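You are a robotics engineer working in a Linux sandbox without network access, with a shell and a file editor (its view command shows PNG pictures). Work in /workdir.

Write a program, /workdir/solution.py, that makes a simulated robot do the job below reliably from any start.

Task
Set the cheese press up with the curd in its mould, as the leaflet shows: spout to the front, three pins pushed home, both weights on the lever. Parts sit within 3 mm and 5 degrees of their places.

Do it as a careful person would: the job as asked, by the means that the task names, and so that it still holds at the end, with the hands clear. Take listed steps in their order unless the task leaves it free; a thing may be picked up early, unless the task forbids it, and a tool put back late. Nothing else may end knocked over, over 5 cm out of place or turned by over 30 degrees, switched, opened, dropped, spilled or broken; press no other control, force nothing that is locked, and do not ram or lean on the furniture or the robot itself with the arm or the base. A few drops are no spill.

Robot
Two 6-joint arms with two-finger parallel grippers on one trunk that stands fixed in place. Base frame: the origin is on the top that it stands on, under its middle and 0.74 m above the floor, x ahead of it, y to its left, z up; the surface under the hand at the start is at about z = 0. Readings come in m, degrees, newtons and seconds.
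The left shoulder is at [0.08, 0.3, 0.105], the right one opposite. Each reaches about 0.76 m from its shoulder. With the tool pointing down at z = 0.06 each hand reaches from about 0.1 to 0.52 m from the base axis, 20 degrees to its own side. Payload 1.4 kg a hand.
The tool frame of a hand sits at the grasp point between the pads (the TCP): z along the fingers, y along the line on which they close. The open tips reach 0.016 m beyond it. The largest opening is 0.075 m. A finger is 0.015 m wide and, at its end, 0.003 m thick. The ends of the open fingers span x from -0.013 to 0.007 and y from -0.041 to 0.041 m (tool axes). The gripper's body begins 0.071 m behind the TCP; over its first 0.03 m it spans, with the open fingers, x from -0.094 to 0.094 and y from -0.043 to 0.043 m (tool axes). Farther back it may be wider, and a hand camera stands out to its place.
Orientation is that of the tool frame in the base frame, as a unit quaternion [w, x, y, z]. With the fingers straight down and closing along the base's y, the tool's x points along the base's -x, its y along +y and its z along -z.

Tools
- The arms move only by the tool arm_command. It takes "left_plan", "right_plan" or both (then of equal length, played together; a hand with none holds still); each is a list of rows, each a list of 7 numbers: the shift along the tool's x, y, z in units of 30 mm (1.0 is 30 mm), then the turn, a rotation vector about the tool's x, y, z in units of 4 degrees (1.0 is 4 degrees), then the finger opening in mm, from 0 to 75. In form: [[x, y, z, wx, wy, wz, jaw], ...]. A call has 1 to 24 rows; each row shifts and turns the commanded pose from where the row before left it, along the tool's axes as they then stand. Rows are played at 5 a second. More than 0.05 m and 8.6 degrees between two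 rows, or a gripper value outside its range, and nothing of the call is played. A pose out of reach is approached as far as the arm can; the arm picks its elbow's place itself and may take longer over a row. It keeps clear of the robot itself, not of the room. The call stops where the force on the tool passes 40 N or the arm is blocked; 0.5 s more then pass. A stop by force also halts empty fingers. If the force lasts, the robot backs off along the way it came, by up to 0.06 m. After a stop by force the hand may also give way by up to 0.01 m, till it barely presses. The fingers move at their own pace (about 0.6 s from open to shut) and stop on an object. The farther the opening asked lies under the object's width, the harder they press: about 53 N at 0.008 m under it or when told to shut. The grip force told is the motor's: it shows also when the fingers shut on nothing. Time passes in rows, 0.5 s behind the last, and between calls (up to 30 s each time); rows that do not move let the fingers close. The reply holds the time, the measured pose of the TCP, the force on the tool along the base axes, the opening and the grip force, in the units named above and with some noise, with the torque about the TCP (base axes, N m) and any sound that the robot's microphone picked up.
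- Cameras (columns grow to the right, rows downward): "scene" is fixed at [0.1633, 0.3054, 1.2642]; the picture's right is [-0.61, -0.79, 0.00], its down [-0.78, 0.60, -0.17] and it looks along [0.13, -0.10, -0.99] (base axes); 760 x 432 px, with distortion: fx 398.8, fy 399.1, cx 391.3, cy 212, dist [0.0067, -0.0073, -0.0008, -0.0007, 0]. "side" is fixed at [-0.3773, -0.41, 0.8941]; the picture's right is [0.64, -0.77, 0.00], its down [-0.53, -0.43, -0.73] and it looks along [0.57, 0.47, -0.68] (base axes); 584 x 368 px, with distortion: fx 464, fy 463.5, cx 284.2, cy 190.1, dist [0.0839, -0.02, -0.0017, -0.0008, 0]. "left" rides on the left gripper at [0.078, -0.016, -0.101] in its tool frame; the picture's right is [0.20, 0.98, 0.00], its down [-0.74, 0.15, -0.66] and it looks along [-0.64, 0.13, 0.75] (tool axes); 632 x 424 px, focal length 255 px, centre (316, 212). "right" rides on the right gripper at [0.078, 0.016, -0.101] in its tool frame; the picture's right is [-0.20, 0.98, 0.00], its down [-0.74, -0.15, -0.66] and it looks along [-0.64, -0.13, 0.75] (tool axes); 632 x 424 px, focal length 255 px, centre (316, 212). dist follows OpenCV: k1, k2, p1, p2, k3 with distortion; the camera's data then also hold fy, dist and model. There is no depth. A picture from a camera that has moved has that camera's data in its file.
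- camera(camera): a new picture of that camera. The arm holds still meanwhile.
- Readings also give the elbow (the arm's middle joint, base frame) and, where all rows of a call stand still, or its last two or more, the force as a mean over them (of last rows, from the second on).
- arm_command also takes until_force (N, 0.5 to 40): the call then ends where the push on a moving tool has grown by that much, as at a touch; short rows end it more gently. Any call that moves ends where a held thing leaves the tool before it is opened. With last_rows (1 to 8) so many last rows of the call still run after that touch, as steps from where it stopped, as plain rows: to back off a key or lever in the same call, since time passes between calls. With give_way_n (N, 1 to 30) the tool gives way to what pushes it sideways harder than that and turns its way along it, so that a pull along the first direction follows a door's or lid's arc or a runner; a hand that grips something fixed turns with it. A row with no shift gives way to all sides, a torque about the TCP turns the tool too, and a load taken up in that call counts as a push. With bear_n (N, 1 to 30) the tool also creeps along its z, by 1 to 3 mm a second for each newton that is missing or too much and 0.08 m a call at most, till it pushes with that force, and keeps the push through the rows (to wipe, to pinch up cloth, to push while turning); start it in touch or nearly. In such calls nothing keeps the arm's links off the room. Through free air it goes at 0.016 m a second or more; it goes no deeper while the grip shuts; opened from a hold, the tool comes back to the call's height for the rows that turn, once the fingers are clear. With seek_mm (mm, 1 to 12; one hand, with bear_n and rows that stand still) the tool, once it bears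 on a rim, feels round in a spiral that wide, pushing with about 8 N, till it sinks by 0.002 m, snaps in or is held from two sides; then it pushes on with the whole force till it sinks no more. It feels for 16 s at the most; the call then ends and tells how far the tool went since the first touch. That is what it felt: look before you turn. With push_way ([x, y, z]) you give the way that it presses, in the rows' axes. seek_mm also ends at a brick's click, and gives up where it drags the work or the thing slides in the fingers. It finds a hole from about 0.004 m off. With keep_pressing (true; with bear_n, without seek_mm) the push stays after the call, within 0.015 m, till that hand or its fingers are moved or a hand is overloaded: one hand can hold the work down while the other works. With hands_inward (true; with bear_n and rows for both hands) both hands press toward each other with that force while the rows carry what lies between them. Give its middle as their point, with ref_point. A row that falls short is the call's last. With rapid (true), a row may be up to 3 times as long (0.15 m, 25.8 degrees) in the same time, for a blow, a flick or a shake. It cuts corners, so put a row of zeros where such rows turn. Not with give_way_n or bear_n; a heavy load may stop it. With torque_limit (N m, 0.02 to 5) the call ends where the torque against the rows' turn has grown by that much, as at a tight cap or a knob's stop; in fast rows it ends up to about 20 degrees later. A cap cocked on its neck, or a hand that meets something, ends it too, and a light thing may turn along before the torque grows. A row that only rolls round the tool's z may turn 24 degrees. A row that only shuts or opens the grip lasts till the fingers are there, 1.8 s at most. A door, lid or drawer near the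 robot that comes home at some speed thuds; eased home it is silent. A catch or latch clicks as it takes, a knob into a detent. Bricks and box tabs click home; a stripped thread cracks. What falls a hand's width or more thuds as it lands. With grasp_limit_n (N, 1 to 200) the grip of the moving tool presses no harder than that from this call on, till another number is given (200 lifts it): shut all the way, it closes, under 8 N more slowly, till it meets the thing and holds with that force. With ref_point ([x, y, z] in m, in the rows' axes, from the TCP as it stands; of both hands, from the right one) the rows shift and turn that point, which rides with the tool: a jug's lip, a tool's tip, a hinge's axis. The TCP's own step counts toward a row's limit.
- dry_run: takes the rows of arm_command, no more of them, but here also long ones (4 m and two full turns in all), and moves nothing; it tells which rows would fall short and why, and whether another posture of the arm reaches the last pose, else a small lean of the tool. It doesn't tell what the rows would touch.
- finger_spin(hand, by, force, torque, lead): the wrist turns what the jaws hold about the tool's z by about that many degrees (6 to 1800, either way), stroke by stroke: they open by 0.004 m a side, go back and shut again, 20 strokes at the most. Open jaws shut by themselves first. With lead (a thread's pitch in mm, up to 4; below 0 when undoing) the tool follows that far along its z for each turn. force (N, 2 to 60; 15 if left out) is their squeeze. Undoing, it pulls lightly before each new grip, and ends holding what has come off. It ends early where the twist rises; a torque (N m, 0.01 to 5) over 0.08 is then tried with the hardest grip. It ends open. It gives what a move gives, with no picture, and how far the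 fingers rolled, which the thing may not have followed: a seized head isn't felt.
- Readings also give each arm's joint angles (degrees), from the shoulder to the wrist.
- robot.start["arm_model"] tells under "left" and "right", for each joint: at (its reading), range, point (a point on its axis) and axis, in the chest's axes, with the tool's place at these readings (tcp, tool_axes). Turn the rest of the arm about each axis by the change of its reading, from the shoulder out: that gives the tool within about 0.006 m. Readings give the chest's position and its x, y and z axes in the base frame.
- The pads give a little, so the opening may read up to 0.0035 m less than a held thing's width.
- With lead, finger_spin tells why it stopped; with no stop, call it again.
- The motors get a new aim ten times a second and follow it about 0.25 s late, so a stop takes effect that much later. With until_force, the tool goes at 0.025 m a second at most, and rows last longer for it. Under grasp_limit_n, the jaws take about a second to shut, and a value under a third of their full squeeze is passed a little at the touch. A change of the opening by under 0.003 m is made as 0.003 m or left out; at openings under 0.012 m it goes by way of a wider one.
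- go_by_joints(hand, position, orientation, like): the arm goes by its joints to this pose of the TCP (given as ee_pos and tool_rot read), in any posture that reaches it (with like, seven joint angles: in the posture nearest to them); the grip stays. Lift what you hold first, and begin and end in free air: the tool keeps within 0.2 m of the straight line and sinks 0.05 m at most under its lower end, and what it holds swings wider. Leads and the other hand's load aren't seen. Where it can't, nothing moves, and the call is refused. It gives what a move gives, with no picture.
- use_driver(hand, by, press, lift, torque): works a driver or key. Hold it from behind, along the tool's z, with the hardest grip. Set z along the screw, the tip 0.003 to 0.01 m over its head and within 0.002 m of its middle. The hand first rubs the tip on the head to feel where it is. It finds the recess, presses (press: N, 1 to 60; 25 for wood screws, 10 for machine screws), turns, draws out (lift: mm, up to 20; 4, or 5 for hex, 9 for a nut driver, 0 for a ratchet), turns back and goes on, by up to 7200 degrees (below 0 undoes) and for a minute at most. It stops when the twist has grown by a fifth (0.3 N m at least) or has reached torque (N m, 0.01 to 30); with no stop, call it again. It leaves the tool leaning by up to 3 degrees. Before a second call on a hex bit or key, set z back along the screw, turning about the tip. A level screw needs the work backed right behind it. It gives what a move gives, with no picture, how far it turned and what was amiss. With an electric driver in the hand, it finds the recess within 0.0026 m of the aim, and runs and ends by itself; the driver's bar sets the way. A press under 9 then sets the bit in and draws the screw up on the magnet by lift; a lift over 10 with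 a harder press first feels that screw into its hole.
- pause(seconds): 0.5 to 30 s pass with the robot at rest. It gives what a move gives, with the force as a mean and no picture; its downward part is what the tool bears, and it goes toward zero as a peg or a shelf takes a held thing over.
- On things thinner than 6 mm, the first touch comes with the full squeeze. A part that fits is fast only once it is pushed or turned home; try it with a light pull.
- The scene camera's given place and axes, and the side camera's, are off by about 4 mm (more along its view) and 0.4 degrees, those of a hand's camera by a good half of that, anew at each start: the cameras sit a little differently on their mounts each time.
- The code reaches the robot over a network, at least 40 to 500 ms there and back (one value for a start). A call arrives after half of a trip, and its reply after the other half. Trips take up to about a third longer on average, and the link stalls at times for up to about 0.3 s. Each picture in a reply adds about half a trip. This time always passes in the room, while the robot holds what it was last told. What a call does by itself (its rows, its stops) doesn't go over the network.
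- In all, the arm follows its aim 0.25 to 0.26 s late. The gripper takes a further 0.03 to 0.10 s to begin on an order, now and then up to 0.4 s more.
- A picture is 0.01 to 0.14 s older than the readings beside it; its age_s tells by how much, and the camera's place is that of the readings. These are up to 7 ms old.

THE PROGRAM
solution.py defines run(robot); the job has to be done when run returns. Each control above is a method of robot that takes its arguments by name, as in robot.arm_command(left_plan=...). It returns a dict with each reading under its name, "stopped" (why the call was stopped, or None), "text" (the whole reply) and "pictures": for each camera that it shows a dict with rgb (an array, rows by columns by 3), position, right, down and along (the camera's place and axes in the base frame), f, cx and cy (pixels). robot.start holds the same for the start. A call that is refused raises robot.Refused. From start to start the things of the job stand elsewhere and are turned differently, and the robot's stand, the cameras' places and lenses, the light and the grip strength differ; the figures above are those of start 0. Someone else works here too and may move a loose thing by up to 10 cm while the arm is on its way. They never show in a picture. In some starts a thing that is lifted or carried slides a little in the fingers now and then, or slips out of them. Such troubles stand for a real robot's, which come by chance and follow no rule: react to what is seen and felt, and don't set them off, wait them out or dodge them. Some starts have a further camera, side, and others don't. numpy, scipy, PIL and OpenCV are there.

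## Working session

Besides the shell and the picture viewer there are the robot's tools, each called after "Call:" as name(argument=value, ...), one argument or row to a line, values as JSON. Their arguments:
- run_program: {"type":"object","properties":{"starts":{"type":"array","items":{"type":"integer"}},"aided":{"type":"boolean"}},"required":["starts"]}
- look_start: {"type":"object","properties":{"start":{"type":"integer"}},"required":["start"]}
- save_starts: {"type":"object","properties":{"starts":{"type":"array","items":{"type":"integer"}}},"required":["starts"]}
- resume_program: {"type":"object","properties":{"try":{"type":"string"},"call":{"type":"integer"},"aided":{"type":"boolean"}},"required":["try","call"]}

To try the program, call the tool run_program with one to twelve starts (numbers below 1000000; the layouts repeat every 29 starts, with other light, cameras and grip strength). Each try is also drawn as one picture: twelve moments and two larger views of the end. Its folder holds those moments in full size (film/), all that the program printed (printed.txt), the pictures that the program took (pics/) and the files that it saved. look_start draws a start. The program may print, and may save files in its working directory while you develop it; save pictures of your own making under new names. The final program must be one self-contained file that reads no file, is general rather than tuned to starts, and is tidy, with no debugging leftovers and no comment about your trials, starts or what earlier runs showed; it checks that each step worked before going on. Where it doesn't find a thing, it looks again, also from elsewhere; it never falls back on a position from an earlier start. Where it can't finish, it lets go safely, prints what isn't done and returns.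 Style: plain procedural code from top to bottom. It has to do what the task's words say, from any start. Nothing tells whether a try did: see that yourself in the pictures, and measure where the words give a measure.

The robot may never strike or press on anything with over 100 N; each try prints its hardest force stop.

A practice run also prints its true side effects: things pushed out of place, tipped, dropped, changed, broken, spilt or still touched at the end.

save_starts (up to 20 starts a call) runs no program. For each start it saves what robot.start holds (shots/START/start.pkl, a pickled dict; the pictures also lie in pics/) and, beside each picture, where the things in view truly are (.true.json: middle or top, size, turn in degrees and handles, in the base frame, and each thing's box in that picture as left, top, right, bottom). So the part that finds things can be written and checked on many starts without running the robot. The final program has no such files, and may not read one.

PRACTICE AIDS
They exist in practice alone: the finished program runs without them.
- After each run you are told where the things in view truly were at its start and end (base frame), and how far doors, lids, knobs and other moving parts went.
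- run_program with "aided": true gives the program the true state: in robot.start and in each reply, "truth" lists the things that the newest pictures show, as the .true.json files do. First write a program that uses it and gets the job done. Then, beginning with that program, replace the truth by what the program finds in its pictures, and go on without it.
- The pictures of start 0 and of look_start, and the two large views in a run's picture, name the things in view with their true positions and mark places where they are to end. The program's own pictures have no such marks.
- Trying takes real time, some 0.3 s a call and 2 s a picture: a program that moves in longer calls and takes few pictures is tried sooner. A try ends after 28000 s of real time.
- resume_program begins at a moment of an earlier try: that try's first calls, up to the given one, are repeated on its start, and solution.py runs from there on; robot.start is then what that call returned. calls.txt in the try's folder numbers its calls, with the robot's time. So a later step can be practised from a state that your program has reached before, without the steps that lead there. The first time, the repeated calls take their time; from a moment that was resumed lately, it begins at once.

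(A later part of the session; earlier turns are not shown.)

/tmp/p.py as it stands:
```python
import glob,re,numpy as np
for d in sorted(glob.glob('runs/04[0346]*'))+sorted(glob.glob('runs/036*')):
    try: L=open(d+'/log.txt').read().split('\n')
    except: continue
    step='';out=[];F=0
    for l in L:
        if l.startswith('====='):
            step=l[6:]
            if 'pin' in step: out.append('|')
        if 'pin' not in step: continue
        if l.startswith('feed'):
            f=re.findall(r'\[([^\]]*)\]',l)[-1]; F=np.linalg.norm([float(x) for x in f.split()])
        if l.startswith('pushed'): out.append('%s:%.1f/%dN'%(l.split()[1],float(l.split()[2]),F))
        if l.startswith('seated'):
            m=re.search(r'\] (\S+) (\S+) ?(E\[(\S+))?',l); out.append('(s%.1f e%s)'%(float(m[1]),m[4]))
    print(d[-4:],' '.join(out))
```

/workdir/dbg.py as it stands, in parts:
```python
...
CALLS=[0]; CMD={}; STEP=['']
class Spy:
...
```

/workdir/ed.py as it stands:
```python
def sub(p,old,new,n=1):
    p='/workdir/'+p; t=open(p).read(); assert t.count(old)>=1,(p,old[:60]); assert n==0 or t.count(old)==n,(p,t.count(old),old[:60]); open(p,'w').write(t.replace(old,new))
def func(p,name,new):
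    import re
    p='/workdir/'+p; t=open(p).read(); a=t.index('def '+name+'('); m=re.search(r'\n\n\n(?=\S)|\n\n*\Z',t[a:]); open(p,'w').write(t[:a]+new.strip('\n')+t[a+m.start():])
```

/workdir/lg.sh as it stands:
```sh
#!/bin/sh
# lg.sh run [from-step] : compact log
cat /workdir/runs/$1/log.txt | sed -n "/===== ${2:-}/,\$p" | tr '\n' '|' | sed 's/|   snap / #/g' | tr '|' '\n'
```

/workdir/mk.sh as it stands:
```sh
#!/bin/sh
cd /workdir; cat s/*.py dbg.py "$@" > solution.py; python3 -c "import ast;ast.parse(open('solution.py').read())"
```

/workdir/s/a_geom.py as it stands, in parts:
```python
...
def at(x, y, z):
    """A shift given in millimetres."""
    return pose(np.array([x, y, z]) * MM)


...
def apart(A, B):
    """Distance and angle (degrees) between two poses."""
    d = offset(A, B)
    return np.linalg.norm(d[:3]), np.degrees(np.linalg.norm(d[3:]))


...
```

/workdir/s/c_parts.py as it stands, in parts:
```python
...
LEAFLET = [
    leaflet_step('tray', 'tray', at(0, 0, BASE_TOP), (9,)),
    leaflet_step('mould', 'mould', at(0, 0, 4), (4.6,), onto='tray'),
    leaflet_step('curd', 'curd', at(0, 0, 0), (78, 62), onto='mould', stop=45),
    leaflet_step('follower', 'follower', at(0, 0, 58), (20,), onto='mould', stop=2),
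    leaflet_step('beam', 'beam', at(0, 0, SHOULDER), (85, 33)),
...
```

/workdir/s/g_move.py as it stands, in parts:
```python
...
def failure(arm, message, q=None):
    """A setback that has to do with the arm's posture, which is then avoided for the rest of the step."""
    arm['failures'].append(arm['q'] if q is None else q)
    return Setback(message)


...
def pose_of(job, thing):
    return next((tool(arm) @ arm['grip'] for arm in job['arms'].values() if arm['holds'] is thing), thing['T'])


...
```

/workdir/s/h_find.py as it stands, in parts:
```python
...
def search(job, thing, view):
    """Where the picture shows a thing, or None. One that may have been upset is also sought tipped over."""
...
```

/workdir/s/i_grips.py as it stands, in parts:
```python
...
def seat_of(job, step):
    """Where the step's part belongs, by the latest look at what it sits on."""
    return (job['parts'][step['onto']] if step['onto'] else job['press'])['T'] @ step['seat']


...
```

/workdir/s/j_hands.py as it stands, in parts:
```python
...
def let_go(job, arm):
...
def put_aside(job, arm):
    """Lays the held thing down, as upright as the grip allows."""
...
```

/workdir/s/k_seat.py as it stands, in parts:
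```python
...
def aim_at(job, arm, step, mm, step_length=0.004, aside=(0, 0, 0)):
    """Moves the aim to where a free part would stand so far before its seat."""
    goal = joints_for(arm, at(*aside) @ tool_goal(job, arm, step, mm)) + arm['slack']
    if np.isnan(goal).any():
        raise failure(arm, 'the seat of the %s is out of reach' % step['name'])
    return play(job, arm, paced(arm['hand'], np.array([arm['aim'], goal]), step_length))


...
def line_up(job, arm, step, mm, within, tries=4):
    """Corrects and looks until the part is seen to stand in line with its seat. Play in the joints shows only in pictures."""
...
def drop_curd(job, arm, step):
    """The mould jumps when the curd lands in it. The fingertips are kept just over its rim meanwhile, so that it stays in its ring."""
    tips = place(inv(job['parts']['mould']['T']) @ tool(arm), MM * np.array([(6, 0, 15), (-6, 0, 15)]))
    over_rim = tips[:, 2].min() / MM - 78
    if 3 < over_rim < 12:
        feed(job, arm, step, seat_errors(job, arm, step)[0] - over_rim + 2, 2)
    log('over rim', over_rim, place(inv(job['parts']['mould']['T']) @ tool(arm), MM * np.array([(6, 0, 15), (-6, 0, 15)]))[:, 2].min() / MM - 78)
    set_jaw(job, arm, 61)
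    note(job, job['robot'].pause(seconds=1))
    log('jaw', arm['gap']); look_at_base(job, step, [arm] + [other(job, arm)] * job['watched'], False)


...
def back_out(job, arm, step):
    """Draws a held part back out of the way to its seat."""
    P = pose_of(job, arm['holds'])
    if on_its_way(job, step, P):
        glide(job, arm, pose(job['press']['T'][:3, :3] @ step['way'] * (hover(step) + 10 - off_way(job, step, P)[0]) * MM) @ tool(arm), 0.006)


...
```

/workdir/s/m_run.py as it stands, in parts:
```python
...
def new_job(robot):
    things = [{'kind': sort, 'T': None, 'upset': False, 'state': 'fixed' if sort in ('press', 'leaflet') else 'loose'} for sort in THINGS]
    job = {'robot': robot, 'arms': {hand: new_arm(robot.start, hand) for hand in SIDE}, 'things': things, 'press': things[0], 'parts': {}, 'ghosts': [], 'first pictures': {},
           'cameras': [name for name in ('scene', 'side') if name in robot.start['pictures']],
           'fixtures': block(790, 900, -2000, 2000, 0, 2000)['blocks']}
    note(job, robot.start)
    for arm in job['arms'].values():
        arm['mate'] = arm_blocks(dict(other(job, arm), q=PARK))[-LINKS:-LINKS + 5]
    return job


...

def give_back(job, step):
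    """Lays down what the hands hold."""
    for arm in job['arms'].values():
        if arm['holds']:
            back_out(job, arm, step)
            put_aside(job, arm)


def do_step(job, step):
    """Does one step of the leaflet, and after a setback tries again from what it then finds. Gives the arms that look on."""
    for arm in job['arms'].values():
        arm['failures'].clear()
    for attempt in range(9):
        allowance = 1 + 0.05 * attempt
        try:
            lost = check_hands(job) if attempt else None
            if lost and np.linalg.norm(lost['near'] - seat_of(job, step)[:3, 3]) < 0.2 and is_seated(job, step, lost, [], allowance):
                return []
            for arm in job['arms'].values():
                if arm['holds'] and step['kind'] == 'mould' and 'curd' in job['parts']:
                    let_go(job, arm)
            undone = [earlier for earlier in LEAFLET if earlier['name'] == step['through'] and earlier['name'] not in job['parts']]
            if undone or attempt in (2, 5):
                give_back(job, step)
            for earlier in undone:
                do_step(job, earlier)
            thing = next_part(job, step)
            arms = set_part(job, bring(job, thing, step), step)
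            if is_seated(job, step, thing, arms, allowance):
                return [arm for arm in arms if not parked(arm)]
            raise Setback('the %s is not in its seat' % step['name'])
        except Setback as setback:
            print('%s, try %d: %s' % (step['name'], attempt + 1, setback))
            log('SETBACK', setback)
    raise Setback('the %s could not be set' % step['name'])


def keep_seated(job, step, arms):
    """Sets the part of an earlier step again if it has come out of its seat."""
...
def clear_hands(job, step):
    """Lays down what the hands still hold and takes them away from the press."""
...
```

```bash
cd /workdir; for r in runs/047*; do echo "${r##*start} $(sed -n '/===== curd/,$p' $r/log.txt | grep -v snap | grep -A4 '^over rim' | grep -v '^sight' | awk '/^onto/{printf "onto %s %s %s E %s %s %s | ",$4,$5,$6,$10,$11,$12;next} /^withdraw/{next} {printf "%s | ",$0}') $(sed -n '/===== curd/,$p' $r/log.txt | grep -m1 '^seated mould' | cut -c13-50)"; done; ./lg.sh 047_start1007 mould | grep -v "^sight\|^onto" | sed -n '/^line up/,/^SETBACK/p' | head -42 | cut -c1-130
```

```text
1007 over rim 6.65 4.52 | jaw 61.40 | onto [-2.4 0.3 0.1 E E[7.1 7.7 0.7] |   [101.6] 1.71 0.16 E[6.6 6.6 0.9]
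1008 over rim 8.36 1.16 | jaw 60.50 | onto [1.9 1.6 0.5 E E[6.2 -0.9 0.0] |   [105.9] 1.45 0.05 E[6.8 -1.3 0.7]
1015 over rim 6.86 1.21 | jaw 61.30 | onto [-0.5 -0.4 0.0 E E[4.5 -10.1 0.6] |   [105.3] 0.77 0.42 E[4.3 -10.1 0.4]
1022 over rim 6.78 2.13 | jaw 60.60 | onto [1.2 -1.0 0.0 E E[3.1 -3.4 0.4] |   [104.7] 1.02 0.49 E[3.0 -3.5 0.4]
12 over rim 3.85 1.45 | jaw 60.50 | onto [-0.3 -0.8 0.0 E E[4.3 2.9 0.5] |   [102.1] 0.93 0.32 E[4.3 2.7 0.4]
136 over rim 11.32 2.80 | jaw 61.10 | onto [-0.4 1.9 -0.1 E E[-3.5 4.2 0.3] |   [106.4] 1.51 0.27 E[-3.6 4.2 0.5]
143 over rim 14.72 14.72 | jaw 60.50 | onto [0.3 0.4 -0.2 E E[-0.4 5.1 -3.8] |   [93.3] 4.57 2.34 E[0.1 5.7 0.1]
22 over rim 4.57 2.63 | jaw 60.50 | onto [0.3 -1.6 0.0 E E[-0.5 7.5 0.3] |   [102.6] 1.32 0.09 E[-0.3 7.6 0.5]
line up 7.05 0.99 0.99
in hand 0.73 257 64.60 [-0.1 0.0 0.1 0.0 0.0 -0.0] E[6.6 7.9 0.5]  #35 #36
line up 5.80 1.05 1.05
in hand 0.70 248 64.60 [0.1 -0.0 -0.1 -0.0 0.1 0.0] E[7.2 8.1 1.0]  #39 #40
line up 8.25 2.00 2.00
in hand 0.66 233 64.60 [-0.1 0.0 0.0 0.0 -0.1 -0.0] E[7.1 8.2 0.7]  #43 #44
line up 5.94 1.49 1.49
feed -1.00 5.08 0.50 [0.3 0.3 -0.0 -0.2 -0.2 -0.2] [-1.1 0.2 8.3] None
in hand 0.65 230 64.60 [-0.0 -0.0 -0.1 -0.1 0.3 0.0] E[6.2 8.0 0.5]  #47 #48
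entered 5.77 1.36
in hand 0.67 236 64.60 [-0.0 0.0 0.0 0.0 0.1 -0.0] E[6.7 7.8 0.6]  #51 #52
line up 5.84 0.84 0.84
in hand 0.69 243 64.60 [0.0 -0.0 -0.0 -0.0 -0.0 0.0] E[6.6 7.8 0.6]  #55 #56
line up 5.94 0.86 0.86
in hand 0.70 245 64.60 [-0.0 0.0 0.0 -0.0 0.1 -0.0] E[6.6 7.7 0.5]  #59 #60
line up 6.64 1.31 1.31
in hand 0.73 255 64.60 [0.0 -0.0 -0.1 -0.0 0.0 0.0] E[6.5 8.0 0.3]  #63 #64
line up 5.51 1.56 1.56
feed -1.00 3.97 1.78 [-0.2 -1.6 -0.0 -0.2 -0.0 -0.1] [-0.9 0.3 5.1] None
in hand 0.68 235 64.60 [-0.4 0.0 -0.2 -0.1 2.8 0.0] E[7.1 7.6 1.2]  #67 #68
entered 4.34 1.70
in hand 0.74 256 64.60 [-0.1 0.1 -0.2 -0.0 1.3 0.0] E[6.9 7.7 0.5]  #71 #72
line up 5.77 1.89 1.89
in hand 0.65 228 64.60 [-0.2 0.0 0.2 0.1 0.0 -0.0] E[6.3 8.4 1.1]  #75 #76
line up 6.41 0.60 0.60
in hand 0.70 246 64.60 [0.2 -0.0 -0.2 -0.0 0.1 0.0] E[6.5 7.8 0.4]  #79 #80
line up 5.68 2.71 2.71
in hand 0.69 241 64.60 [0.1 -0.0 -0.1 0.0 0.0 -0.0] E[6.9 8.4 1.1]  #83 #84
line up 7.33 1.60 1.60
feed -1.00 5.00 2.95 [2.5 0.5 -0.1 -0.8 -0.5 0.3] [0.2 -0.9 7.5] None
in hand 0.65 226 64.60 [-0.1 0.0 -0.0 -0.1 0.7 0.0] E[6.7 7.7 0.3]  #87 #88
entered 5.64 1.67
in hand 0.67 231 64.60 [0.1 -0.0 -0.2 -0.0 -0.1 0.0] E[7.0 8.5 0.4]  #91 #92
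line up 5.80 0.53 0.53
in hand 0.64 221 64.60 [0.0 -0.0 -0.1 -0.0 -0.1 0.0] E[6.7 8.0 0.1]  #95 #96
line up 5.63 0.47 0.47
in hand 0.69 239 64.60 [0.0 -0.0 0.0 -0.0 0.1 0.0] E[6.4 8.1 0.5]  #99 #100
line up 5.94 1.64 1.64
in hand 0.66 229 64.60 [-0.0 0.0 0.1 0.0 0.1 -0.0] E[6.9 7.7 0.4]  #103 #104
line up 5.90 1.13 1.13
feed -1.00 5.09 0.45 [0.1 0.1 -0.0 0.0 -0.5 -0.3] [0.5 -0.8 5.3] None
in hand 0.65 227 64.60 [0.0 0.0 -0.0 -0.0 0.1 0.0] E[7.1 7.8 0.1]  #107 #108
```

```bash
cd /workdir; sed -i 's/if 3 < over_rim < 12:/if 3 < over_rim < 24:/; s/; look_at_base(job, step, \[arm\] + \[other(job, arm)\] \* job\[.watched.\], False)$//' s/k_seat.py; grep -n "log('jaw'" s/k_seat.py; cat /tmp/o1.txt; cat > /tmp/cmp.py <<'E'
import re,numpy as np
def rd(f):
    D={}
    for l in open(f):
        w=l.split(); D[w[0]]=[(x.split(':')[0],int(re.search(r':(-?\d+)',x)[1]),x.endswith('-'),int((re.search(r'!(\d+)',x) or [0,0])[1])) for x in w[1:]]
    return D
A,B=rd('/tmp/ev_old_0.txt'),rd('/tmp/ev_new_0.txt'); S=[s for s in A if s in B]; print(len(A),len(B))
for i in range(16):
    print(A[S[0]][i][0],*['mean %d min %d miss %s wrong %s |'%(np.mean([D[s][i][1] for s in S]),min(D[s][i][1] for s in S),[s for s in S if D[s][i][2]],[s for s in S if D[s][i][3]>25]) for D in (A,B)])
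E
python3 /tmp/cmp.py
```

```text
228:    log('jaw', arm['gap'])
28 16
pre mean 74 min 61 miss [] wrong [] | mean 78 min 69 miss [] wrong [] |
lea mean 47 min 4 miss ['1019', '1017', '1010'] wrong [] | mean 54 min 32 miss [] wrong [] |
tra mean 71 min 46 miss ['1011'] wrong [] | mean 73 min 48 miss ['1011'] wrong [] |
bea mean 86 min 48 miss ['1017'] wrong [] | mean 89 min 67 miss [] wrong [] |
lev mean 77 min 57 miss [] wrong [] | mean 80 min 73 miss [] wrong [] |
fol mean 84 min 43 miss ['1019'] wrong [] | mean 90 min 79 miss [] wrong [] |
wei mean 97 min 77 miss [] wrong [] | mean 99 min 99 miss [] wrong [] |
wei mean 95 min 71 miss [] wrong [] | mean 98 min 97 miss [] wrong [] |
pin mean 86 min 71 miss [] wrong [] | mean 88 min 75 miss [] wrong [] |
pin mean 83 min 68 miss [] wrong [] | mean 85 min 70 miss [] wrong [] |
pin mean 80 min 66 miss [] wrong [] | mean 83 min 68 miss [] wrong [] |
mou mean 80 min 59 miss [] wrong [] | mean 83 min 68 miss [] wrong [] |
cur mean 62 min 23 miss ['1019', '1017', '1010'] wrong [] | mean 72 min 54 miss [] wrong [] |
plu mean 81 min 48 miss ['1019', '1017', '1010'] wrong [] | mean 83 min 58 miss ['1019', '1017'] wrong [] |
pluS mean 75 min 50 miss [] wrong ['1017', '1010'] | mean 83 min 58 miss [] wrong ['1017'] |
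curS mean 48 min 0 miss ['1023', '1022', '1019', '1017', '1015', '1012', '1010'] wrong [] | mean 62 min 0 miss ['1024', '1023', '1016', '1011'] wrong [] |
```

```bash
cd /workdir; pkill -f ev.py; ./mk.sh
```

```text
(no output)
```

Call:
run_program(
  starts=[1025,1026,1027,1028,1029,1030,1031,1032,1033,1034,1035,1036],
)

```text
start 1025: the program ran to its end; ended at 1580 s after 810 calls; force stops 0; side effects: none; picture: runs/048_start1025/film.png
truly, at the start (base frame, m): steel whey tray middle [0.358, 0.636, 0.009], turned -107.0 degrees; white cheese mould middle [0.22, 0.469, 0.039], turned -64.0 degrees; fresh curd middle [0.366, 0.429, 0.035], turned -89.0 degrees; green follower middle [0.172, 0.368, 0.017], turned 101.0 degrees; oak cross beam middle [0.14, 0.108, 0.012], turned -100.0 degrees; red press pin middle [0.254, 0.064, 0.008], turned -111.0 degrees; red press pin middle [0.252, -0.016, 0.008], turned -121.0 degrees; red press pin middle [0.399, -0.011, 0.008], turned 44.0 degrees; beech plunger middle [0.242, 0.31, 0.037], turned -91.0 degrees; ash lever middle [0.588, -0.024, 0.028], turned -74.0 degrees; iron press weight middle [0.135, -0.146, 0.009], turned -108.0 degrees; iron press weight middle [0.314, -0.214, 0.009], turned -100.0 degrees; curd stand middle [0.366, 0.429, 0.003], turned -89.0 degrees; plunger stand middle [0.233, 0.235, 0.013], turned -90.0 degrees; cheese press leaflet middle [0.601, 0.602, 0.133], turned -81.0 degrees
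truly, at the end (base frame, m): steel whey tray middle [0.344, 0.22, 0.031], turned -90.0 degrees; white cheese mould middle [0.356, 0.219, 0.065], turned -124.0 degrees; green follower middle [0.356, 0.218, 0.101], turned 11.0 degrees; oak cross beam middle [0.359, 0.22, 0.152], turned -90.0 degrees; red press pin middle [0.346, 0.32, 0.152], turned -91.0 degrees; red press pin middle [0.346, 0.12, 0.152], turned -90.0 degrees; red press pin middle [0.355, 0.32, 0.206], turned -90.0 degrees; beech plunger middle [0.359, 0.221, 0.154], turned 169.0 degrees; ash lever middle [0.358, 0.205, 0.218], turned -90.0 degrees; iron press weight middle [0.359, 0.083, 0.212], turned -49.0 degrees; iron press weight middle [0.359, 0.083, 0.229], turned -88.0 degrees; separator disc middle [0.163, -0.776, 0.013], turned -90.0 degrees; separator disc middle [0.255, -0.776, 0.013], turned -90.0 degrees; separator disc middle [0.163, -0.869, 0.013], turned -90.0 degrees; separator disc middle [0.255, -0.869, 0.013], turned -90.0 degrees
The cheese press is set up.

start 1026: the program ran to its end; ended at 1409 s after 727 calls; force stops 0; side effects: none; picture: runs/048_start1026/film.png
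truly, at the start (base frame, m): steel whey tray middle [0.377, 0.31, 0.009], turned 119.0 degrees; white cheese mould middle [0.348, 0.148, 0.039], turned -89.0 degrees; fresh curd middle [0.472, 0.136, 0.035], turned -74.0 degrees; green follower middle [0.108, 0.085, 0.017], turned 54.0 degrees; oak cross beam middle [0.184, -0.261, 0.012], turned -78.0 degrees; red press pin middle [0.474, -0.228, 0.008], turned -56.0 degrees; red press pin middle [0.304, -0.307, 0.008], turned -76.0 degrees; red press pin middle [0.309, -0.38, 0.008], turned -82.0 degrees; beech plunger middle [0.22, 0.168, 0.037], turned 22.0 degrees; ash lever middle [0.464, -0.431, 0.028], turned -107.0 degrees; iron press weight middle [0.28, -0.441, 0.009], turned -81.0 degrees; iron press weight middle [0.361, -0.454, 0.009], turned -83.0 degrees; curd stand middle [0.472, 0.136, 0.003], turned -74.0 degrees; cheese press leaflet middle [0.648, 0.311, 0.133], turned -93.0 degrees; plunger stand middle [0.233, -0.065, 0.013], turned -90.0 degrees
truly, at the end (base frame, m): steel whey tray middle [0.344, -0.08, 0.031], turned -89.0 degrees; white cheese mould middle [0.357, -0.08, 0.065], turned -138.0 degrees; fresh curd middle [0.357, -0.08, 0.055], turned -104.0 degrees; green follower middle [0.357, -0.08, 0.101], turned -7.0 degrees; oak cross beam middle [0.359, -0.08, 0.152], turned -90.0 degrees; red press pin middle [0.346, -0.18, 0.152], turned -90.0 degrees; red press pin middle [0.355, 0.02, 0.206], turned -90.0 degrees; red press pin middle [0.346, 0.02, 0.152], turned -90.0 degrees; beech plunger middle [0.359, -0.08, 0.154], turned -16.0 degrees; ash lever middle [0.358, -0.094, 0.218], turned -90.0 degrees; iron press weight middle [0.358, -0.215, 0.212], turned -26.0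 degrees; iron press weight middle [0.359, -0.216, 0.229], turned -44.0 degrees
tray, try 1: the left arm was stopped: stopped in row 6 (left hand): the held thing left the tool; the commanded pose is now the measured one
mould, try 1: the mould is not where it was seen
The cheese press is set up.

start 1027: the program ran to its end; ended at 1726 s after 844 calls; force stops 0; side effects: none; picture: runs/048_start1027/film.png
truly, at the start (base frame, m): steel whey tray middle [0.164, 0.592, 0.009], turned -154.0 degrees; white cheese mould middle [0.241, 0.429, 0.039], turned -104.0 degrees; fresh curd middle [0.386, 0.463, 0.035], turned -41.0 degrees; green follower middle [0.476, 0.108, 0.017], turned 99.0 degrees; oak cross beam middle [0.223, 0.018, 0.012], turned -98.0 degrees; red press pin middle [0.45, -0.007, 0.008], turned -114.0 degrees; red press pin middle [0.326, 0.037, 0.008], turned -76.0 degrees; red press pin middle [0.331, -0.083, 0.008], turned -73.0 degrees; beech plunger middle [0.149, 0.187, 0.037], turned -174.0 degrees; ash lever middle [0.588, -0.038, 0.028], turned -80.0 degrees; iron press weight middle [0.258, -0.188, 0.009], turned -71.0 degrees; iron press weight middle [0.376, -0.17, 0.009], turned -23.0 degrees; plunger stand middle [0.233, 0.235, 0.013], turned -90.0 degrees; curd stand middle [0.37, 0.491, 0.003], turned -87.0 degrees; cheese press leaflet middle [0.594, 0.609, 0.133], turned -79.0 degrees
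truly, at the end (base frame, m): steel whey tray middle [0.346, 0.22, 0.031], turned -91.0 degrees; white cheese mould middle [0.358, 0.22, 0.065], turned -161.0 degrees; fresh curd middle [0.358, 0.218, 0.055], turned -73.0 degrees; green follower middle [0.358, 0.22, 0.101], turned 71.0 degrees; oak cross beam middle [0.359, 0.22, 0.152], turned -90.0 degrees; red press pin middle [0.355, 0.32, 0.206], turned -90.0 degrees; red press pin middle [0.346, 0.32, 0.152], turned -89.0 degrees; red press pin middle [0.346, 0.12, 0.152], turned -89.0 degrees; beech plunger middle [0.359, 0.22, 0.154], turned -172.0 degrees; ash lever middle [0.358, 0.205, 0.218], turned -90.0 degrees; iron press weight middle [0.358, 0.084, 0.212], turned -49.0 degrees; iron press weight middle [0.358, 0.084, 0.229], turned 4.0 degrees; separator disc middle [0.163, -0.776, 0.013], turned -90.0 degrees; separator disc middle [0.255, -0.776, 0.013], turned -90.0 degrees; separator disc middle [0.163, -0.869, 0.013], turned -90.0 degrees; separator disc middle [0.255, -0.869, 0.013], turned -90.0 degrees
right pin, try 1: the right pin is not in its seat
lever pin, try 1: the lever pin is not in its seat
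second weight, try 1: the second weight is not in its seat
The cheese press is set up.

start 1028: the program ran to its end; ended at 1334 s after 695 calls; force stops 0; side effects: none; picture: runs/048_start1028/film.png
truly, at the start (base frame, m): steel whey tray middle [0.362, 0.52, 0.009], turned -114.0 degrees; white cheese mould middle [0.206, 0.291, 0.039], turned -76.0 degrees; fresh curd middle [0.37, 0.378, 0.035], turned -100.0 degrees; green follower middle [0.117, 0.156, 0.017], turned -177.0 degrees; oak cross beam middle [0.182, -0.058, 0.012], turned -61.0 degrees; red press pin middle [0.342, -0.073, 0.008], turned -75.0 degrees; red press pin middle [0.352, -0.12, 0.008], turned -85.0 degrees; red press pin middle [0.314, -0.217, 0.008], turned -96.0 degrees; beech plunger middle [0.464, 0.12, 0.037], turned -133.0 degrees; ash lever middle [0.47, -0.116, 0.028], turned -101.0 degrees; iron press weight middle [0.264, -0.311, 0.009], turned -78.0 degrees; iron press weight middle [0.378, -0.298, 0.009], turned -67.0 degrees; curd stand middle [0.37, 0.378, 0.003], turned -100.0 degrees; cheese press leaflet middle [0.622, 0.419, 0.133], turned -79.0 degrees; plunger stand middle [0.233, 0.135, 0.013], turned -90.0 degrees
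truly, at the end (base frame, m): steel whey tray middle [0.345, 0.12, 0.031], turned -90.0 degrees; white cheese mould middle [0.358, 0.121, 0.065], turned -123.0 degrees; fresh curd middle [0.357, 0.12, 0.055], turned -140.0 degrees; green follower middle [0.357, 0.121, 0.101], turned -168.0 degrees; oak cross beam middle [0.359, 0.119, 0.152], turned -90.0 degrees; red press pin middle [0.356, 0.22, 0.206], turned -90.0 degrees; red press pin middle [0.346, 0.22, 0.152], turned -91.0 degrees; red press pin middle [0.346, 0.02, 0.152], turned -90.0 degrees; beech plunger middle [0.359, 0.119, 0.154], turned -81.0 degrees; ash lever middle [0.359, 0.105, 0.218], turned -90.0 degrees; iron press weight middle [0.359, -0.017, 0.212], turned 0.0 degrees; iron press weight middle [0.359, -0.016, 0.229], turned -28.0 degrees; separator disc middle [0.163, -0.876, 0.013], turned -90.0 degrees
The cheese press is set up.

start 1029: the program ran to its end; ended at 1329 s after 859 calls; force stops 0; side effects: none; picture: runs/048_start1029/film.png
truly, at the start (base frame, m): steel whey tray middle [0.355, 0.364, 0.009], turned 21.0 degrees; white cheese mould middle [0.219, 0.182, 0.039], turned -59.0 degrees; fresh curd middle [0.359, 0.14, 0.035], turned -59.0 degrees; green follower middle [0.223, -0.198, 0.017], turned 130.0 degrees; oak cross beam middle [0.281, -0.596, 0.012], turned -152.0 degrees; red press pin middle [0.317, -0.264, 0.008], turned -92.0 degrees; red press pin middle [0.239, -0.313, 0.008], turned -101.0 degrees; red press pin middle [0.385, -0.319, 0.008], turned -64.0 degrees; beech plunger middle [0.447, -0.17, 0.037], turned -84.0 degrees; ash lever middle [0.515, -0.36, 0.028], turned 75.0 degrees; iron press weight middle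 [0.243, -0.452, 0.009], turned -112.0 degrees; iron press weight middle [0.343, -0.45, 0.009], turned 42.0 degrees; curd stand middle [0.371, 0.135, 0.003], turned -60.0 degrees; cheese press leaflet middle [0.621, 0.211, 0.133], turned -88.0 degrees; plunger stand middle [0.233, -0.065, 0.013], turned -90.0 degrees
truly, at the end (base frame, m): steel whey tray middle [0.345, -0.08, 0.031], turned -90.0 degrees; white cheese mould middle [0.357, -0.079, 0.065], turned -127.0 degrees; fresh curd middle [0.358, -0.078, 0.055], turned -83.0 degrees; green follower middle [0.356, -0.079, 0.101], turned 154.0 degrees; oak cross beam middle [0.359, -0.08, 0.152], turned -90.0 degrees; red press pin middle [0.346, -0.18, 0.152], turned -90.0 degrees; red press pin middle [0.356, 0.02, 0.206], turned -90.0 degrees; red press pin middle [0.346, 0.02, 0.152], turned -90.0 degrees; beech plunger middle [0.359, -0.08, 0.154], turned -148.0 degrees; ash lever middle [0.359, -0.095, 0.218], turned -89.0 degrees; iron press weight middle [0.359, -0.215, 0.229], turned -47.0 degrees; iron press weight middle [0.36, -0.215, 0.212], turned 98.0 degrees
second weight, try 1: the second weight is not in its seat
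The cheese press is set up.

start 1030: the program ran to its end; ended at 1311 s after 752 calls; force stops 0; side effects: none; picture: runs/048_start1030/film.png
truly, at the start (base frame, m): steel whey tray middle [0.158, 0.465, 0.009], turned 70.0 degrees; white cheese mould middle [0.239, 0.29, 0.039], turned -111.0 degrees; fresh curd middle [0.389, 0.338, 0.035], turned -152.0 degrees; green follower middle [0.488, 0.072, 0.017], turned 53.0 degrees; oak cross beam middle [0.207, -0.07, 0.012], turned -115.0 degrees; red press pin middle [0.349, -0.08, 0.008], turned -90.0 degrees; red press pin middle [0.343, -0.129, 0.008], turned -86.0 degrees; red press pin middle [0.339, -0.17, 0.008], turned -92.0 degrees; beech plunger middle [0.091, 0.181, 0.037], turned 101.0 degrees; ash lever middle [0.475, -0.123, 0.028], turned -116.0 degrees; iron press weight middle [0.169, -0.271, 0.009], turned -118.0 degrees; iron press weight middle [0.354, -0.289, 0.009], turned -76.0 degrees; curd stand middle [0.391, 0.361, 0.003], turned -107.0 degrees; plunger stand middle [0.233, 0.135, 0.013], turned -90.0 degrees; cheese press leaflet middle [0.631, 0.448, 0.133], turned -91.0 degrees
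truly, at the end (base frame, m): steel whey tray middle [0.346, 0.12, 0.031], turned -91.0 degrees; white cheese mould middle [0.358, 0.12, 0.065], turned -165.0 degrees; fresh curd middle [0.357, 0.121, 0.055], turned -177.0 degrees; green follower middle [0.357, 0.119, 0.101], turned 77.0 degrees; oak cross beam middle [0.358, 0.12, 0.152], turned -90.0 degrees; red press pin middle [0.346, 0.22, 0.152], turned -90.0 degrees; red press pin middle [0.346, 0.02, 0.152], turned -90.0 degrees; red press pin middle [0.355, 0.22, 0.206], turned -90.0 degrees; beech plunger middle [0.358, 0.119, 0.154], turned 101.0 degrees; ash lever middle [0.358, 0.105, 0.218], turned -90.0 degrees; iron press weight middle [0.358, -0.017, 0.229], turned -38.0 degrees; iron press weight middle [0.358, -0.017, 0.212], turned -35.0 degrees; separator disc middle [0.163, -0.876, 0.013], turned -90.0 degrees; separator disc middle [0.255, -0.876, 0.013], turned -90.0 degrees
The cheese press is set up.

start 1031: the program ran to its end; ended at 1429 s after 920 calls; force stops 0; side effects: none; picture: runs/048_start1031/film.png
truly, at the start (base frame, m): steel whey tray middle [0.334, 0.386, 0.009], turned 104.0 degrees; white cheese mould middle [0.156, 0.168, 0.039], turned -76.0 degrees; fresh curd middle [0.426, 0.225, 0.035], turned 46.0 degrees; green follower middle [0.247, 0.141, 0.017], turned -98.0 degrees; oak cross beam middle [0.178, -0.145, 0.012], turned -102.0 degrees; red press pin middle [0.291, -0.183, 0.008], turned -70.0 degrees; red press pin middle [0.328, -0.242, 0.008], turned -102.0 degrees; red press pin middle [0.354, -0.309, 0.008], turned 114.0 degrees; beech plunger middle [0.485, -0.033, 0.037], turned 96.0 degrees; ash lever middle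 [0.518, -0.241, 0.028], turned -119.0 degrees; iron press weight middle [0.257, -0.382, 0.009], turned -94.0 degrees; iron press weight middle [0.346, -0.404, 0.009], turned -56.0 degrees; curd stand middle [0.406, 0.234, 0.003], turned -86.0 degrees; cheese press leaflet middle [0.617, 0.309, 0.133], turned -80.0 degrees; plunger stand middle [0.233, 0.035, 0.013], turned -90.0 degrees
truly, at the end (base frame, m): steel whey tray middle [0.344, 0.02, 0.031], turned -91.0 degrees; white cheese mould middle [0.358, 0.02, 0.065], turned -172.0 degrees; fresh curd middle [0.359, 0.02, 0.055], turned 11.0 degrees; green follower middle [0.357, 0.02, 0.101], turned -122.0 degrees; oak cross beam middle [0.359, 0.02, 0.152], turned -90.0 degrees; red press pin middle [0.346, -0.08, 0.152], turned -90.0 degrees; red press pin middle [0.355, 0.12, 0.206], turned -90.0 degrees; red press pin middle [0.346, 0.12, 0.152], turned -91.0 degrees; beech plunger middle [0.359, 0.02, 0.154], turned 79.0 degrees; ash lever middle [0.359, 0.006, 0.218], turned -89.0 degrees; iron press weight middle [0.36, -0.114, 0.212], turned -1.0 degrees; iron press weight middle [0.36, -0.116, 0.229], turned -8.0 degrees
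mould, try 1: the mould does not go in
beam, try 1: the beam has slipped out of the fingers
The cheese press is set up.

start 1032: the program ran to its end; ended at 1419 s after 833 calls; force stops 0; side effects: none; picture: runs/048_start1032/film.png
truly, at the start (base frame, m): steel whey tray middle [0.322, 0.504, 0.009], turned 80.0 degrees; white cheese mould middle [0.243, 0.291, 0.039], turned 96.0 degrees; fresh curd middle [0.382, 0.294, 0.035], turned -81.0 degrees; green follower middle [0.166, 0.177, 0.017], turned -111.0 degrees; oak cross beam middle [0.154, -0.109, 0.012], turned 76.0 degrees; red press pin middle [0.406, -0.109, 0.008], turned -62.0 degrees; red press pin middle [0.375, -0.19, 0.008], turned -91.0 degrees; red press pin middle [0.268, -0.184, 0.008], turned -75.0 degrees; beech plunger middle [0.542, 0.045, 0.037], turned 61.0 degrees; ash lever middle [0.511, -0.181, 0.028], turned -106.0 degrees; iron press weight middle [0.28, -0.303, 0.009], turned -92.0 degrees; iron press weight middle [0.376, -0.338, 0.009], turned -75.0 degrees; curd stand middle [0.382, 0.294, 0.003], turned -81.0 degrees; cheese press leaflet middle [0.607, 0.465, 0.133], turned -83.0 degrees; plunger stand middle [0.233, 0.085, 0.013], turned -90.0 degrees
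truly, at the end (base frame, m): steel whey tray middle [0.346, 0.07, 0.031], turned -90.0 degrees; white cheese mould middle [0.359, 0.07, 0.065], turned 55.0 degrees; fresh curd middle [0.359, 0.071, 0.055], turned -120.0 degrees; green follower middle [0.358, 0.071, 0.101], turned -146.0 degrees; oak cross beam middle [0.359, 0.07, 0.152], turned 90.0 degrees; red press pin middle [0.346, 0.17, 0.152], turned -89.0 degrees; red press pin middle [0.356, 0.17, 0.206], turned -90.0 degrees; red press pin middle [0.346, -0.03, 0.152], turned -91.0 degrees; beech plunger middle [0.359, 0.07, 0.154], turned 56.0 degrees; ash lever middle [0.359, 0.056, 0.218], turned -90.0 degrees; iron press weight middle [0.359, -0.065, 0.212], turned -38.0 degrees; iron press weight middle [0.36, -0.065, 0.229], turned -36.0 degrees; separator disc middle [0.163, -0.926, 0.013], turned -90.0 degrees
left pin, try 1: the left pin is not in its seat
right pin, try 1: the right pin is not in its seat
The cheese press is set up.

start 1033: the program ran to its end; ended at 1326 s after 811 calls; force stops 0; side effects: none; picture: runs/048_start1033/film.png
truly, at the start (base frame, m): steel whey tray middle [0.291, 0.556, 0.009], turned -18.0 degrees; white cheese mould middle [0.197, 0.316, 0.039], turned 82.0 degrees; fresh curd middle [0.375, 0.322, 0.035], turned -88.0 degrees; green follower middle [0.482, 0.221, 0.017], turned 54.0 degrees; oak cross beam middle [0.165, -0.076, 0.012], turned -122.0 degrees; red press pin middle [0.333, -0.072, 0.008], turned 140.0 degrees; red press pin middle [0.35, -0.131, 0.008], turned -90.0 degrees; red press pin middle [0.455, -0.114, 0.008], turned -61.0 degrees; beech plunger middle [0.12, 0.174, 0.037], turned -87.0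 degrees; ash lever middle [0.557, -0.179, 0.028], turned -95.0 degrees; iron press weight middle [0.201, -0.259, 0.009], turned -100.0 degrees; iron press weight middle [0.324, -0.318, 0.009], turned -76.0 degrees; curd stand middle [0.375, 0.322, 0.003], turned -88.0 degrees; plunger stand middle [0.233, 0.135, 0.013], turned -90.0 degrees; cheese press leaflet middle [0.664, 0.437, 0.133], turned -91.0 degrees
truly, at the end (base frame, m): steel whey tray middle [0.346, 0.12, 0.031], turned -90.0 degrees; white cheese mould middle [0.359, 0.121, 0.065], turned 21.0 degrees; fresh curd middle [0.36, 0.121, 0.055], turned -123.0 degrees; green follower middle [0.358, 0.122, 0.101], turned 65.0 degrees; oak cross beam middle [0.359, 0.12, 0.152], turned -90.0 degrees; red press pin middle [0.355, 0.22, 0.206], turned -90.0 degrees; red press pin middle [0.346, 0.22, 0.152], turned -90.0 degrees; red press pin middle [0.346, 0.02, 0.152], turned -89.0 degrees; beech plunger middle [0.359, 0.12, 0.154], turned -144.0 degrees; ash lever middle [0.359, 0.106, 0.218], turned -90.0 degrees; iron press weight middle [0.359, -0.016, 0.212], turned -75.0 degrees; iron press weight middle [0.359, -0.015, 0.229], turned -27.0 degrees; separator disc middle [0.163, -0.876, 0.013], turned -90.0 degrees
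lever pin, try 1: the pin is no longer where it was seen
lever pin, try 2: the pin is no longer where it was seen
The cheese press is set up.

start 1034: the program ran to its end; ended at 1446 s after 799 calls; force stops 0; side effects: none; picture: runs/048_start1034/film.png
truly, at the start (base frame, m): steel whey tray middle [0.327, 0.491, 0.009], turned -6.0 degrees; white cheese mould middle [0.228, 0.266, 0.039], turned -112.0 degrees; fresh curd middle [0.369, 0.275, 0.035], turned -82.0 degrees; green follower middle [0.115, 0.007, 0.017], turned -148.0 degrees; oak cross beam middle [0.256, -0.148, 0.012], turned -91.0 degrees; red press pin middle [0.353, -0.134, 0.008], turned -67.0 degrees; red press pin middle [0.353, -0.182, 0.008], turned -90.0 degrees; red press pin middle [0.389, -0.262, 0.008], turned -64.0 degrees; beech plunger middle [0.233, 0.056, 0.037], turned 178.0 degrees; ash lever middle [0.5, -0.262, 0.028], turned -100.0 degrees; iron press weight middle [0.262, -0.336, 0.009], turned -85.0 degrees; iron press weight middle [0.335, -0.353, 0.009], turned 173.0 degrees; curd stand middle [0.369, 0.275, 0.003], turned -82.0 degrees; cheese press leaflet middle [0.609, 0.444, 0.133], turned -83.0 degrees; plunger stand middle [0.233, 0.101, 0.013], turned -94.0 degrees
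truly, at the end (base frame, m): steel whey tray middle [0.346, 0.07, 0.031], turned -89.0 degrees; white cheese mould middle [0.36, 0.07, 0.065], turned -142.0 degrees; fresh curd middle [0.36, 0.069, 0.055], turned -128.0 degrees; green follower middle [0.359, 0.07, 0.101], turned -180.0 degrees; oak cross beam middle [0.358, 0.07, 0.152], turned -90.0 degrees; red press pin middle [0.346, -0.03, 0.152], turned -90.0 degrees; red press pin middle [0.356, 0.17, 0.206], turned -90.0 degrees; red press pin middle [0.346, 0.17, 0.152], turned -90.0 degrees; beech plunger middle [0.358, 0.07, 0.154], turned -169.0 degrees; ash lever middle [0.358, 0.055, 0.218], turned -90.0 degrees; iron press weight middle [0.358, -0.066, 0.229], turned -25.0 degrees; iron press weight middle [0.358, -0.067, 0.212], turned -124.0 degrees; separator disc middle [0.163, -0.926, 0.013], turned -90.0 degrees
The cheese press is set up.

start 1035: the program ran to its end; ended at 1324 s after 776 calls; force stops 0; side effects: none; picture: runs/048_start1035/film.png
truly, at the start (base frame, m): steel whey tray middle [0.185, 0.618, 0.009], turned 35.0 degrees; white cheese mould middle [0.215, 0.379, 0.039], turned -68.0 degrees; fresh curd middle [0.414, 0.43, 0.035], turned 27.0 degrees; green follower middle [0.496, 0.211, 0.017], turned 4.0 degrees; oak cross beam middle [0.111, 0.038, 0.012], turned 89.0 degrees; red press pin middle [0.286, 0.046, 0.008], turned -82.0 degrees; red press pin middle [0.268, -0.024, 0.008], turned -115.0 degrees; red press pin middle [0.335, -0.074, 0.008], turned -85.0 degrees; beech plunger middle [0.153, 0.23, 0.037], turned -99.0 degrees; ash lever middle [0.446, -0.094, 0.028], turned -82.0 degrees; iron press weight middle [0.173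, -0.187, 0.009], turned -60.0 degrees; iron press weight middle [0.29, -0.174, 0.009], turned -54.0 degrees; curd stand middle [0.397, 0.451, 0.003], turned -82.0 degrees; plunger stand middle [0.233, 0.235, 0.013], turned -90.0 degrees; cheese press leaflet middle [0.577, 0.55, 0.133], turned -87.0 degrees
truly, at the end (base frame, m): steel whey tray middle [0.344, 0.22, 0.031], turned -91.0 degrees; white cheese mould middle [0.357, 0.221, 0.065], turned -115.0 degrees; fresh curd middle [0.358, 0.221, 0.055], turned -8.0 degrees; green follower middle [0.357, 0.22, 0.101], turned 45.0 degrees; oak cross beam middle [0.357, 0.22, 0.152], turned 90.0 degrees; red press pin middle [0.345, 0.12, 0.152], turned -90.0 degrees; red press pin middle [0.345, 0.32, 0.152], turned -90.0 degrees; red press pin middle [0.356, 0.32, 0.206], turned -90.0 degrees; beech plunger middle [0.357, 0.219, 0.154], turned -133.0 degrees; ash lever middle [0.358, 0.205, 0.218], turned -90.0 degrees; iron press weight middle [0.357, 0.084, 0.212], turned -25.0 degrees; iron press weight middle [0.357, 0.084, 0.229], turned -10.0 degrees; separator disc middle [0.163, -0.776, 0.013], turned -90.0 degrees; separator disc middle [0.255, -0.776, 0.013], turned -90.0 degrees; separator disc middle [0.163, -0.869, 0.013], turned -90.0 degrees; separator disc middle [0.255, -0.869, 0.013], turned -90.0 degrees
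mould, try 1: the mould is not where it was seen
The cheese press is set up.

start 1036: the program ran to its end; ended at 1604 s after 963 calls; force stops 0; side effects: none; picture: runs/048_start1036/film.png
truly, at the start (base frame, m): steel whey tray middle [0.325, 0.318, 0.009], turned 115.0 degrees; white cheese mould middle [0.279, 0.159, 0.039], turned -72.0 degrees; fresh curd middle [0.403, 0.153, 0.035], turned -84.0 degrees; green follower middle [0.101, 0.1, 0.017], turned 165.0 degrees; oak cross beam middle [0.165, -0.275, 0.012], turned -97.0 degrees; red press pin middle [0.384, -0.247, 0.008], turned -92.0 degrees; red press pin middle [0.293, -0.328, 0.008], turned -98.0 degrees; red press pin middle [0.406, -0.357, 0.008], turned -73.0 degrees; beech plunger middle [0.45, -0.024, 0.037], turned -104.0 degrees; ash lever middle [0.562, -0.382, 0.028], turned -65.0 degrees; iron press weight middle [0.232, -0.48, 0.009], turned -66.0 degrees; iron press weight middle [0.34, -0.481, 0.009], turned 134.0 degrees; curd stand middle [0.403, 0.153, 0.003], turned -84.0 degrees; cheese press leaflet middle [0.61, 0.326, 0.133], turned -93.0 degrees; plunger stand middle [0.233, -0.065, 0.013], turned -90.0 degrees
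truly, at the end (base frame, m): steel whey tray middle [0.345, -0.081, 0.031], turned -89.0 degrees; white cheese mould middle [0.358, -0.08, 0.065], turned -33.0 degrees; fresh curd middle [0.358, -0.079, 0.055], turned -127.0 degrees; green follower middle [0.356, -0.08, 0.101], turned 103.0 degrees; oak cross beam middle [0.358, -0.08, 0.152], turned -90.0 degrees; red press pin middle [0.355, 0.02, 0.206], turned -90.0 degrees; red press pin middle [0.346, -0.18, 0.152], turned -89.0 degrees; red press pin middle [0.345, 0.02, 0.152], turned -89.0 degrees; beech plunger middle [0.358, -0.081, 0.154], turned -168.0 degrees; ash lever middle [0.358, -0.095, 0.218], turned -90.0 degrees; iron press weight middle [0.358, -0.216, 0.212], turned 23.0 degrees; iron press weight middle [0.358, -0.217, 0.229], turned 177.0 degrees
tray, try 1: the tray is not where it was seen
mould, try 1: the mould does not go in
left pin, try 1: the left pin is not in its seat
right pin, try 1: the right pin is not in its seat
second weight, try 1: the weight has slipped out of the fingers
The cheese press is set up.
```

```bash
cd /workdir; cp -r s old/s_048; sed -i 's/runs\/04\[0346\]\*/runs\/048*/; s/+sorted(glob.glob(.runs\/036\*.))//' /tmp/p.py; python3 /tmp/p.py | sed 's/ eNone//g'; grep -c "does not go in" runs/04[01358]*/printed.txt runs/036*/printed.txt | grep -v ":0"; for r in runs/048*; do echo -n "${r##*start}: $(grep '^over rim' $r/log.txt | cut -c10-) ; "; done
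```

```text
1025 | 9:1.5/12N 16:2.5/21N (s1.9) | 9:-0.1/6N (s0.8) | 9:-1.0/5N (s0.6)
1026 | 9:0.6/9N (s0.7) | 9:-0.9/7N (s1.0) | 9:-0.4/9N (s0.8)
1027 | 9:0.8/12N (s0.5) | 9:-0.2/8N (s0.7) (s0.6) 9:-0.2/9N (s0.6) | 9:2.0/5N 16:2.2/9N 24:2.8/9N (s3.1) 9:-0.7/8N (s1.0)
1028 | 9:1.2/9N (s0.9) (s0.8) | 9:0.4/5N (s0.6) | 9:-0.2/7N (s0.6)
1029 | 9:0.6/9N (s0.6) | 9:0.8/7N (s1.0) | 9:-0.6/8N (s0.6)
1030 | 9:0.1/8N (s0.6) | 9:0.3/6N (s0.6) | 9:-0.2/8N (s0.5)
1031 | 9:0.3/11N (s0.6) | 9:-0.2/6N (s0.5) | 9:-0.2/6N (s0.7)
1032 | 9:0.5/10N (s0.8) (s1.1) 9:1.3/11N 16:1.6/18N (s0.8) | 9:2.4/7N 16:1.2/8N (s1.7) (s3.9) 9:0.3/7N (s0.7) | 9:0.1/8N (s0.8)
1033 | 9:3.0/12N 16:3.0/15N 24:3.2/31N (s1.1) | 9:0.3/6N (s0.8) | 9:1.0/7N (s1.0)
1034 | 9:-0.4/11N (s0.9) | 9:-0.1/6N (s0.9) | 9:-0.5/8N (s0.9)
1035 | 9:0.5/10N (s0.6) | 9:1.4/5N 16:1.3/11N (s0.8) | 9:-1.0/4N (s0.8)
1036 | 9:0.5/10N (s0.8) (s0.8) 9:0.8/7N (s0.8) | 9:1.0/8N (s1.5) (s1.1) 9:-0.3/6N (s0.9) | 9:-0.6/7N (s0.6)
runs/045_start1022/printed.txt:1
runs/045_start1024/printed.txt:1
runs/048_start1031/printed.txt:1
runs/048_start1036/printed.txt:1
runs/036_start23/printed.txt:2
1025: 6.04 1.76 ; 1026: 3.52 1.90 ; 1027: 4.26 1.79 ; 1028: 5.55 1.72 ; 1029: 2.58 2.58 ; 1030: 5.67 2.20 ; 1031: 6.15 2.29 ; 1032: 5.15 2.55 ; 1033: 5.76 2.71 ; 1034: 7.62 2.34 ; 1035: 6.40 1.97 ; 1036: 5.61 -0.06 ; 
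```

```bash
cd /workdir; for r in runs/04[78]*; do echo "${r##*start} $(sed -n '/===== mould/,/===== curd/p' $r/log.txt | awk '/^grip mould/{printf "[%s lean %s] ",$3,$6} /^line up/{l=$3"/"$4} /^entered/{printf "%s>%s/%s ",l,$2,$3}')"; done
```

```text
1007 [left lean 25.00] 5.94/1.49>5.77/1.36 5.51/1.56>4.34/1.70 7.33/1.60>5.64/1.67 5.90/1.13>5.64/1.93 6.47/0.63>0.75/0.64 
1008 [left lean 20.00] 7.26/0.43>0.61/0.56 
1015 [left lean 20.00] 8.03/0.33>3.59/4.90 6.60/0.88>0.69/0.67 
1022 [left lean 15.00] 6.78/0.38>0.97/1.00 
12 [left lean 20.00] 6.38/0.52>0.84/0.87 
136 [left lean 20.00] 7.49/0.63>4.68/0.85 5.66/0.11>4.01/3.67 6.63/0.33>0.74/0.42 
143 [left lean 20.00] 7.83/0.64>3.42/2.35 7.14/0.25>5.63/1.27 6.83/0.42>0.92/0.73 
22 [left lean 20.00] 6.65/0.86>5.31/1.32 6.67/0.34>0.71/0.98 
1025 [left lean 20.00] 7.90/0.25>0.92/0.94 
1026 [left lean 25.00] [left lean 25.00] 5.90/0.47>1.02/0.77 
1027 [left lean 20.00] 7.59/0.56>0.50/0.50 
1028 [left lean 15.00] 6.82/0.77>3.80/2.76 6.74/0.33>0.81/0.25 
1029 [right lean 25.00] 7.09/0.48>2.79/2.54 7.33/0.21>0.48/0.90 
1030 [left lean 20.00] 7.01/0.52>0.49/0.73 
1031 [right lean 25.00] 7.22/0.63>3.76/2.18 6.08/1.56>3.33/2.67 5.74/2.85>4.88/1.33 5.80/1.94>4.32/1.65 6.75/0.57>0.49/0.93 
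1032 [left lean 20.00] 6.90/0.57>5.55/0.88 8.24/0.34>0.65/0.71 
1033 [left lean 15.00] 6.98/0.54>0.83/0.99 
1034 [left lean 20.00] 6.27/0.22>5.83/1.01 6.47/0.56>0.89/1.04 
1035 [left lean 20.00] [left lean 20.00] 7.43/0.57>0.70/1.24 
1036 [left lean 25.00] 7.30/1.04>5.68/1.74 6.53/2.89>5.83/2.96 6.17/1.41>5.90/1.85 7.69/1.93>5.96/3.28 5.87/1.07>4.82/0.85 6.12/0.47>0.72/0.62 
```

```bash
cd /workdir; cat > /tmp/e.py <<'E'
from ed import *
sub('s/m_run.py','''            for arm in job['arms'].values():
                if arm['holds'] and step['kind'] == 'mould' and 'curd' in job['parts']:
                    let_go(job, arm)
''','')
sub('s/m_run.py',"if undone or attempt in (2, 5):","if undone or attempt in (2, 5) or is_filled(job, step):")
func('s/m_run.py','give_back','''def is_filled(job, step):
    """Whether the step's part is the mould and has the curd in it already."""
    return step['kind'] == 'mould' and 'curd' in job['parts']


def give_back(job, step):
    """Lays down what the hands hold. The mould is not lifted off its curd, but let go where it is."""
    for arm in job['arms'].values():
        if arm['holds'] and is_filled(job, step) and apart(pose_of(job, arm['holds']), seat_of(job, step))[0] < 0.04:
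            let_go(job, arm)
        elif arm['holds']:
            back_out(job, arm, step)
            put_aside(job, arm)
''')
sub('s/c_parts.py',"at(0, 0, 4), (4.6,), onto='tray')","at(0, 0, 4), (5.8,), onto='tray')")
E
PYTHONPATH=. python3 /tmp/e.py; sed -n '/^def is_filled/,/^def keep_seated/p' s/m_run.py | head -50 | cut -c1-150 | grep -n "filled"; cat > /tmp/res.py <<'E'
def run(robot):
    global enter
    job,CALLS[0],cmd=pickle.load(open('/workdir/runs/048_start1036/job_follower.pkl','rb')); job['robot']=Spy(robot); CMD.update(cmd)
    real=enter; n=[0]
    def enter(job,arm,step,entry):
        n[0]+=1
        if n[0] in (1,2):
            line_up(job,arm,step,entry+2.5,0.7); aim_at(job,arm,step,entry+4,aside=(3*(-1)**n[0],2,0)); raise failure(arm,'the %s does not go in'%step['name'])
        return real(job,arm,step,entry)
    thing=job['parts'].pop('mould'); thing['state']='loose'; thing['T']=at(1,0,5)@thing['T']
    try:
        arms=do_step(job,LEAFLET[1])
        arms=do_step(job,LEAFLET[3]); keep_seated(job,LEAFLET[1],arms)
    except Setback as e: print('Stopped',e)
    clear_hands(job,LEAFLET[4])
E
./mk.sh /tmp/res.py; python3 -c "import pickle;print('resume call',pickle.load(open('/workdir/runs/048_start1036/job_follower.pkl','rb'))[1])"
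```

```text
1:def is_filled(job, step):
9:        if arm['holds'] and is_filled(job, step) and apart(pose_of(job, arm['holds']), seat_of(job, step))[0] < 0.04:
27:            if undone or attempt in (2, 5) or is_filled(job, step):
resume call 362
```

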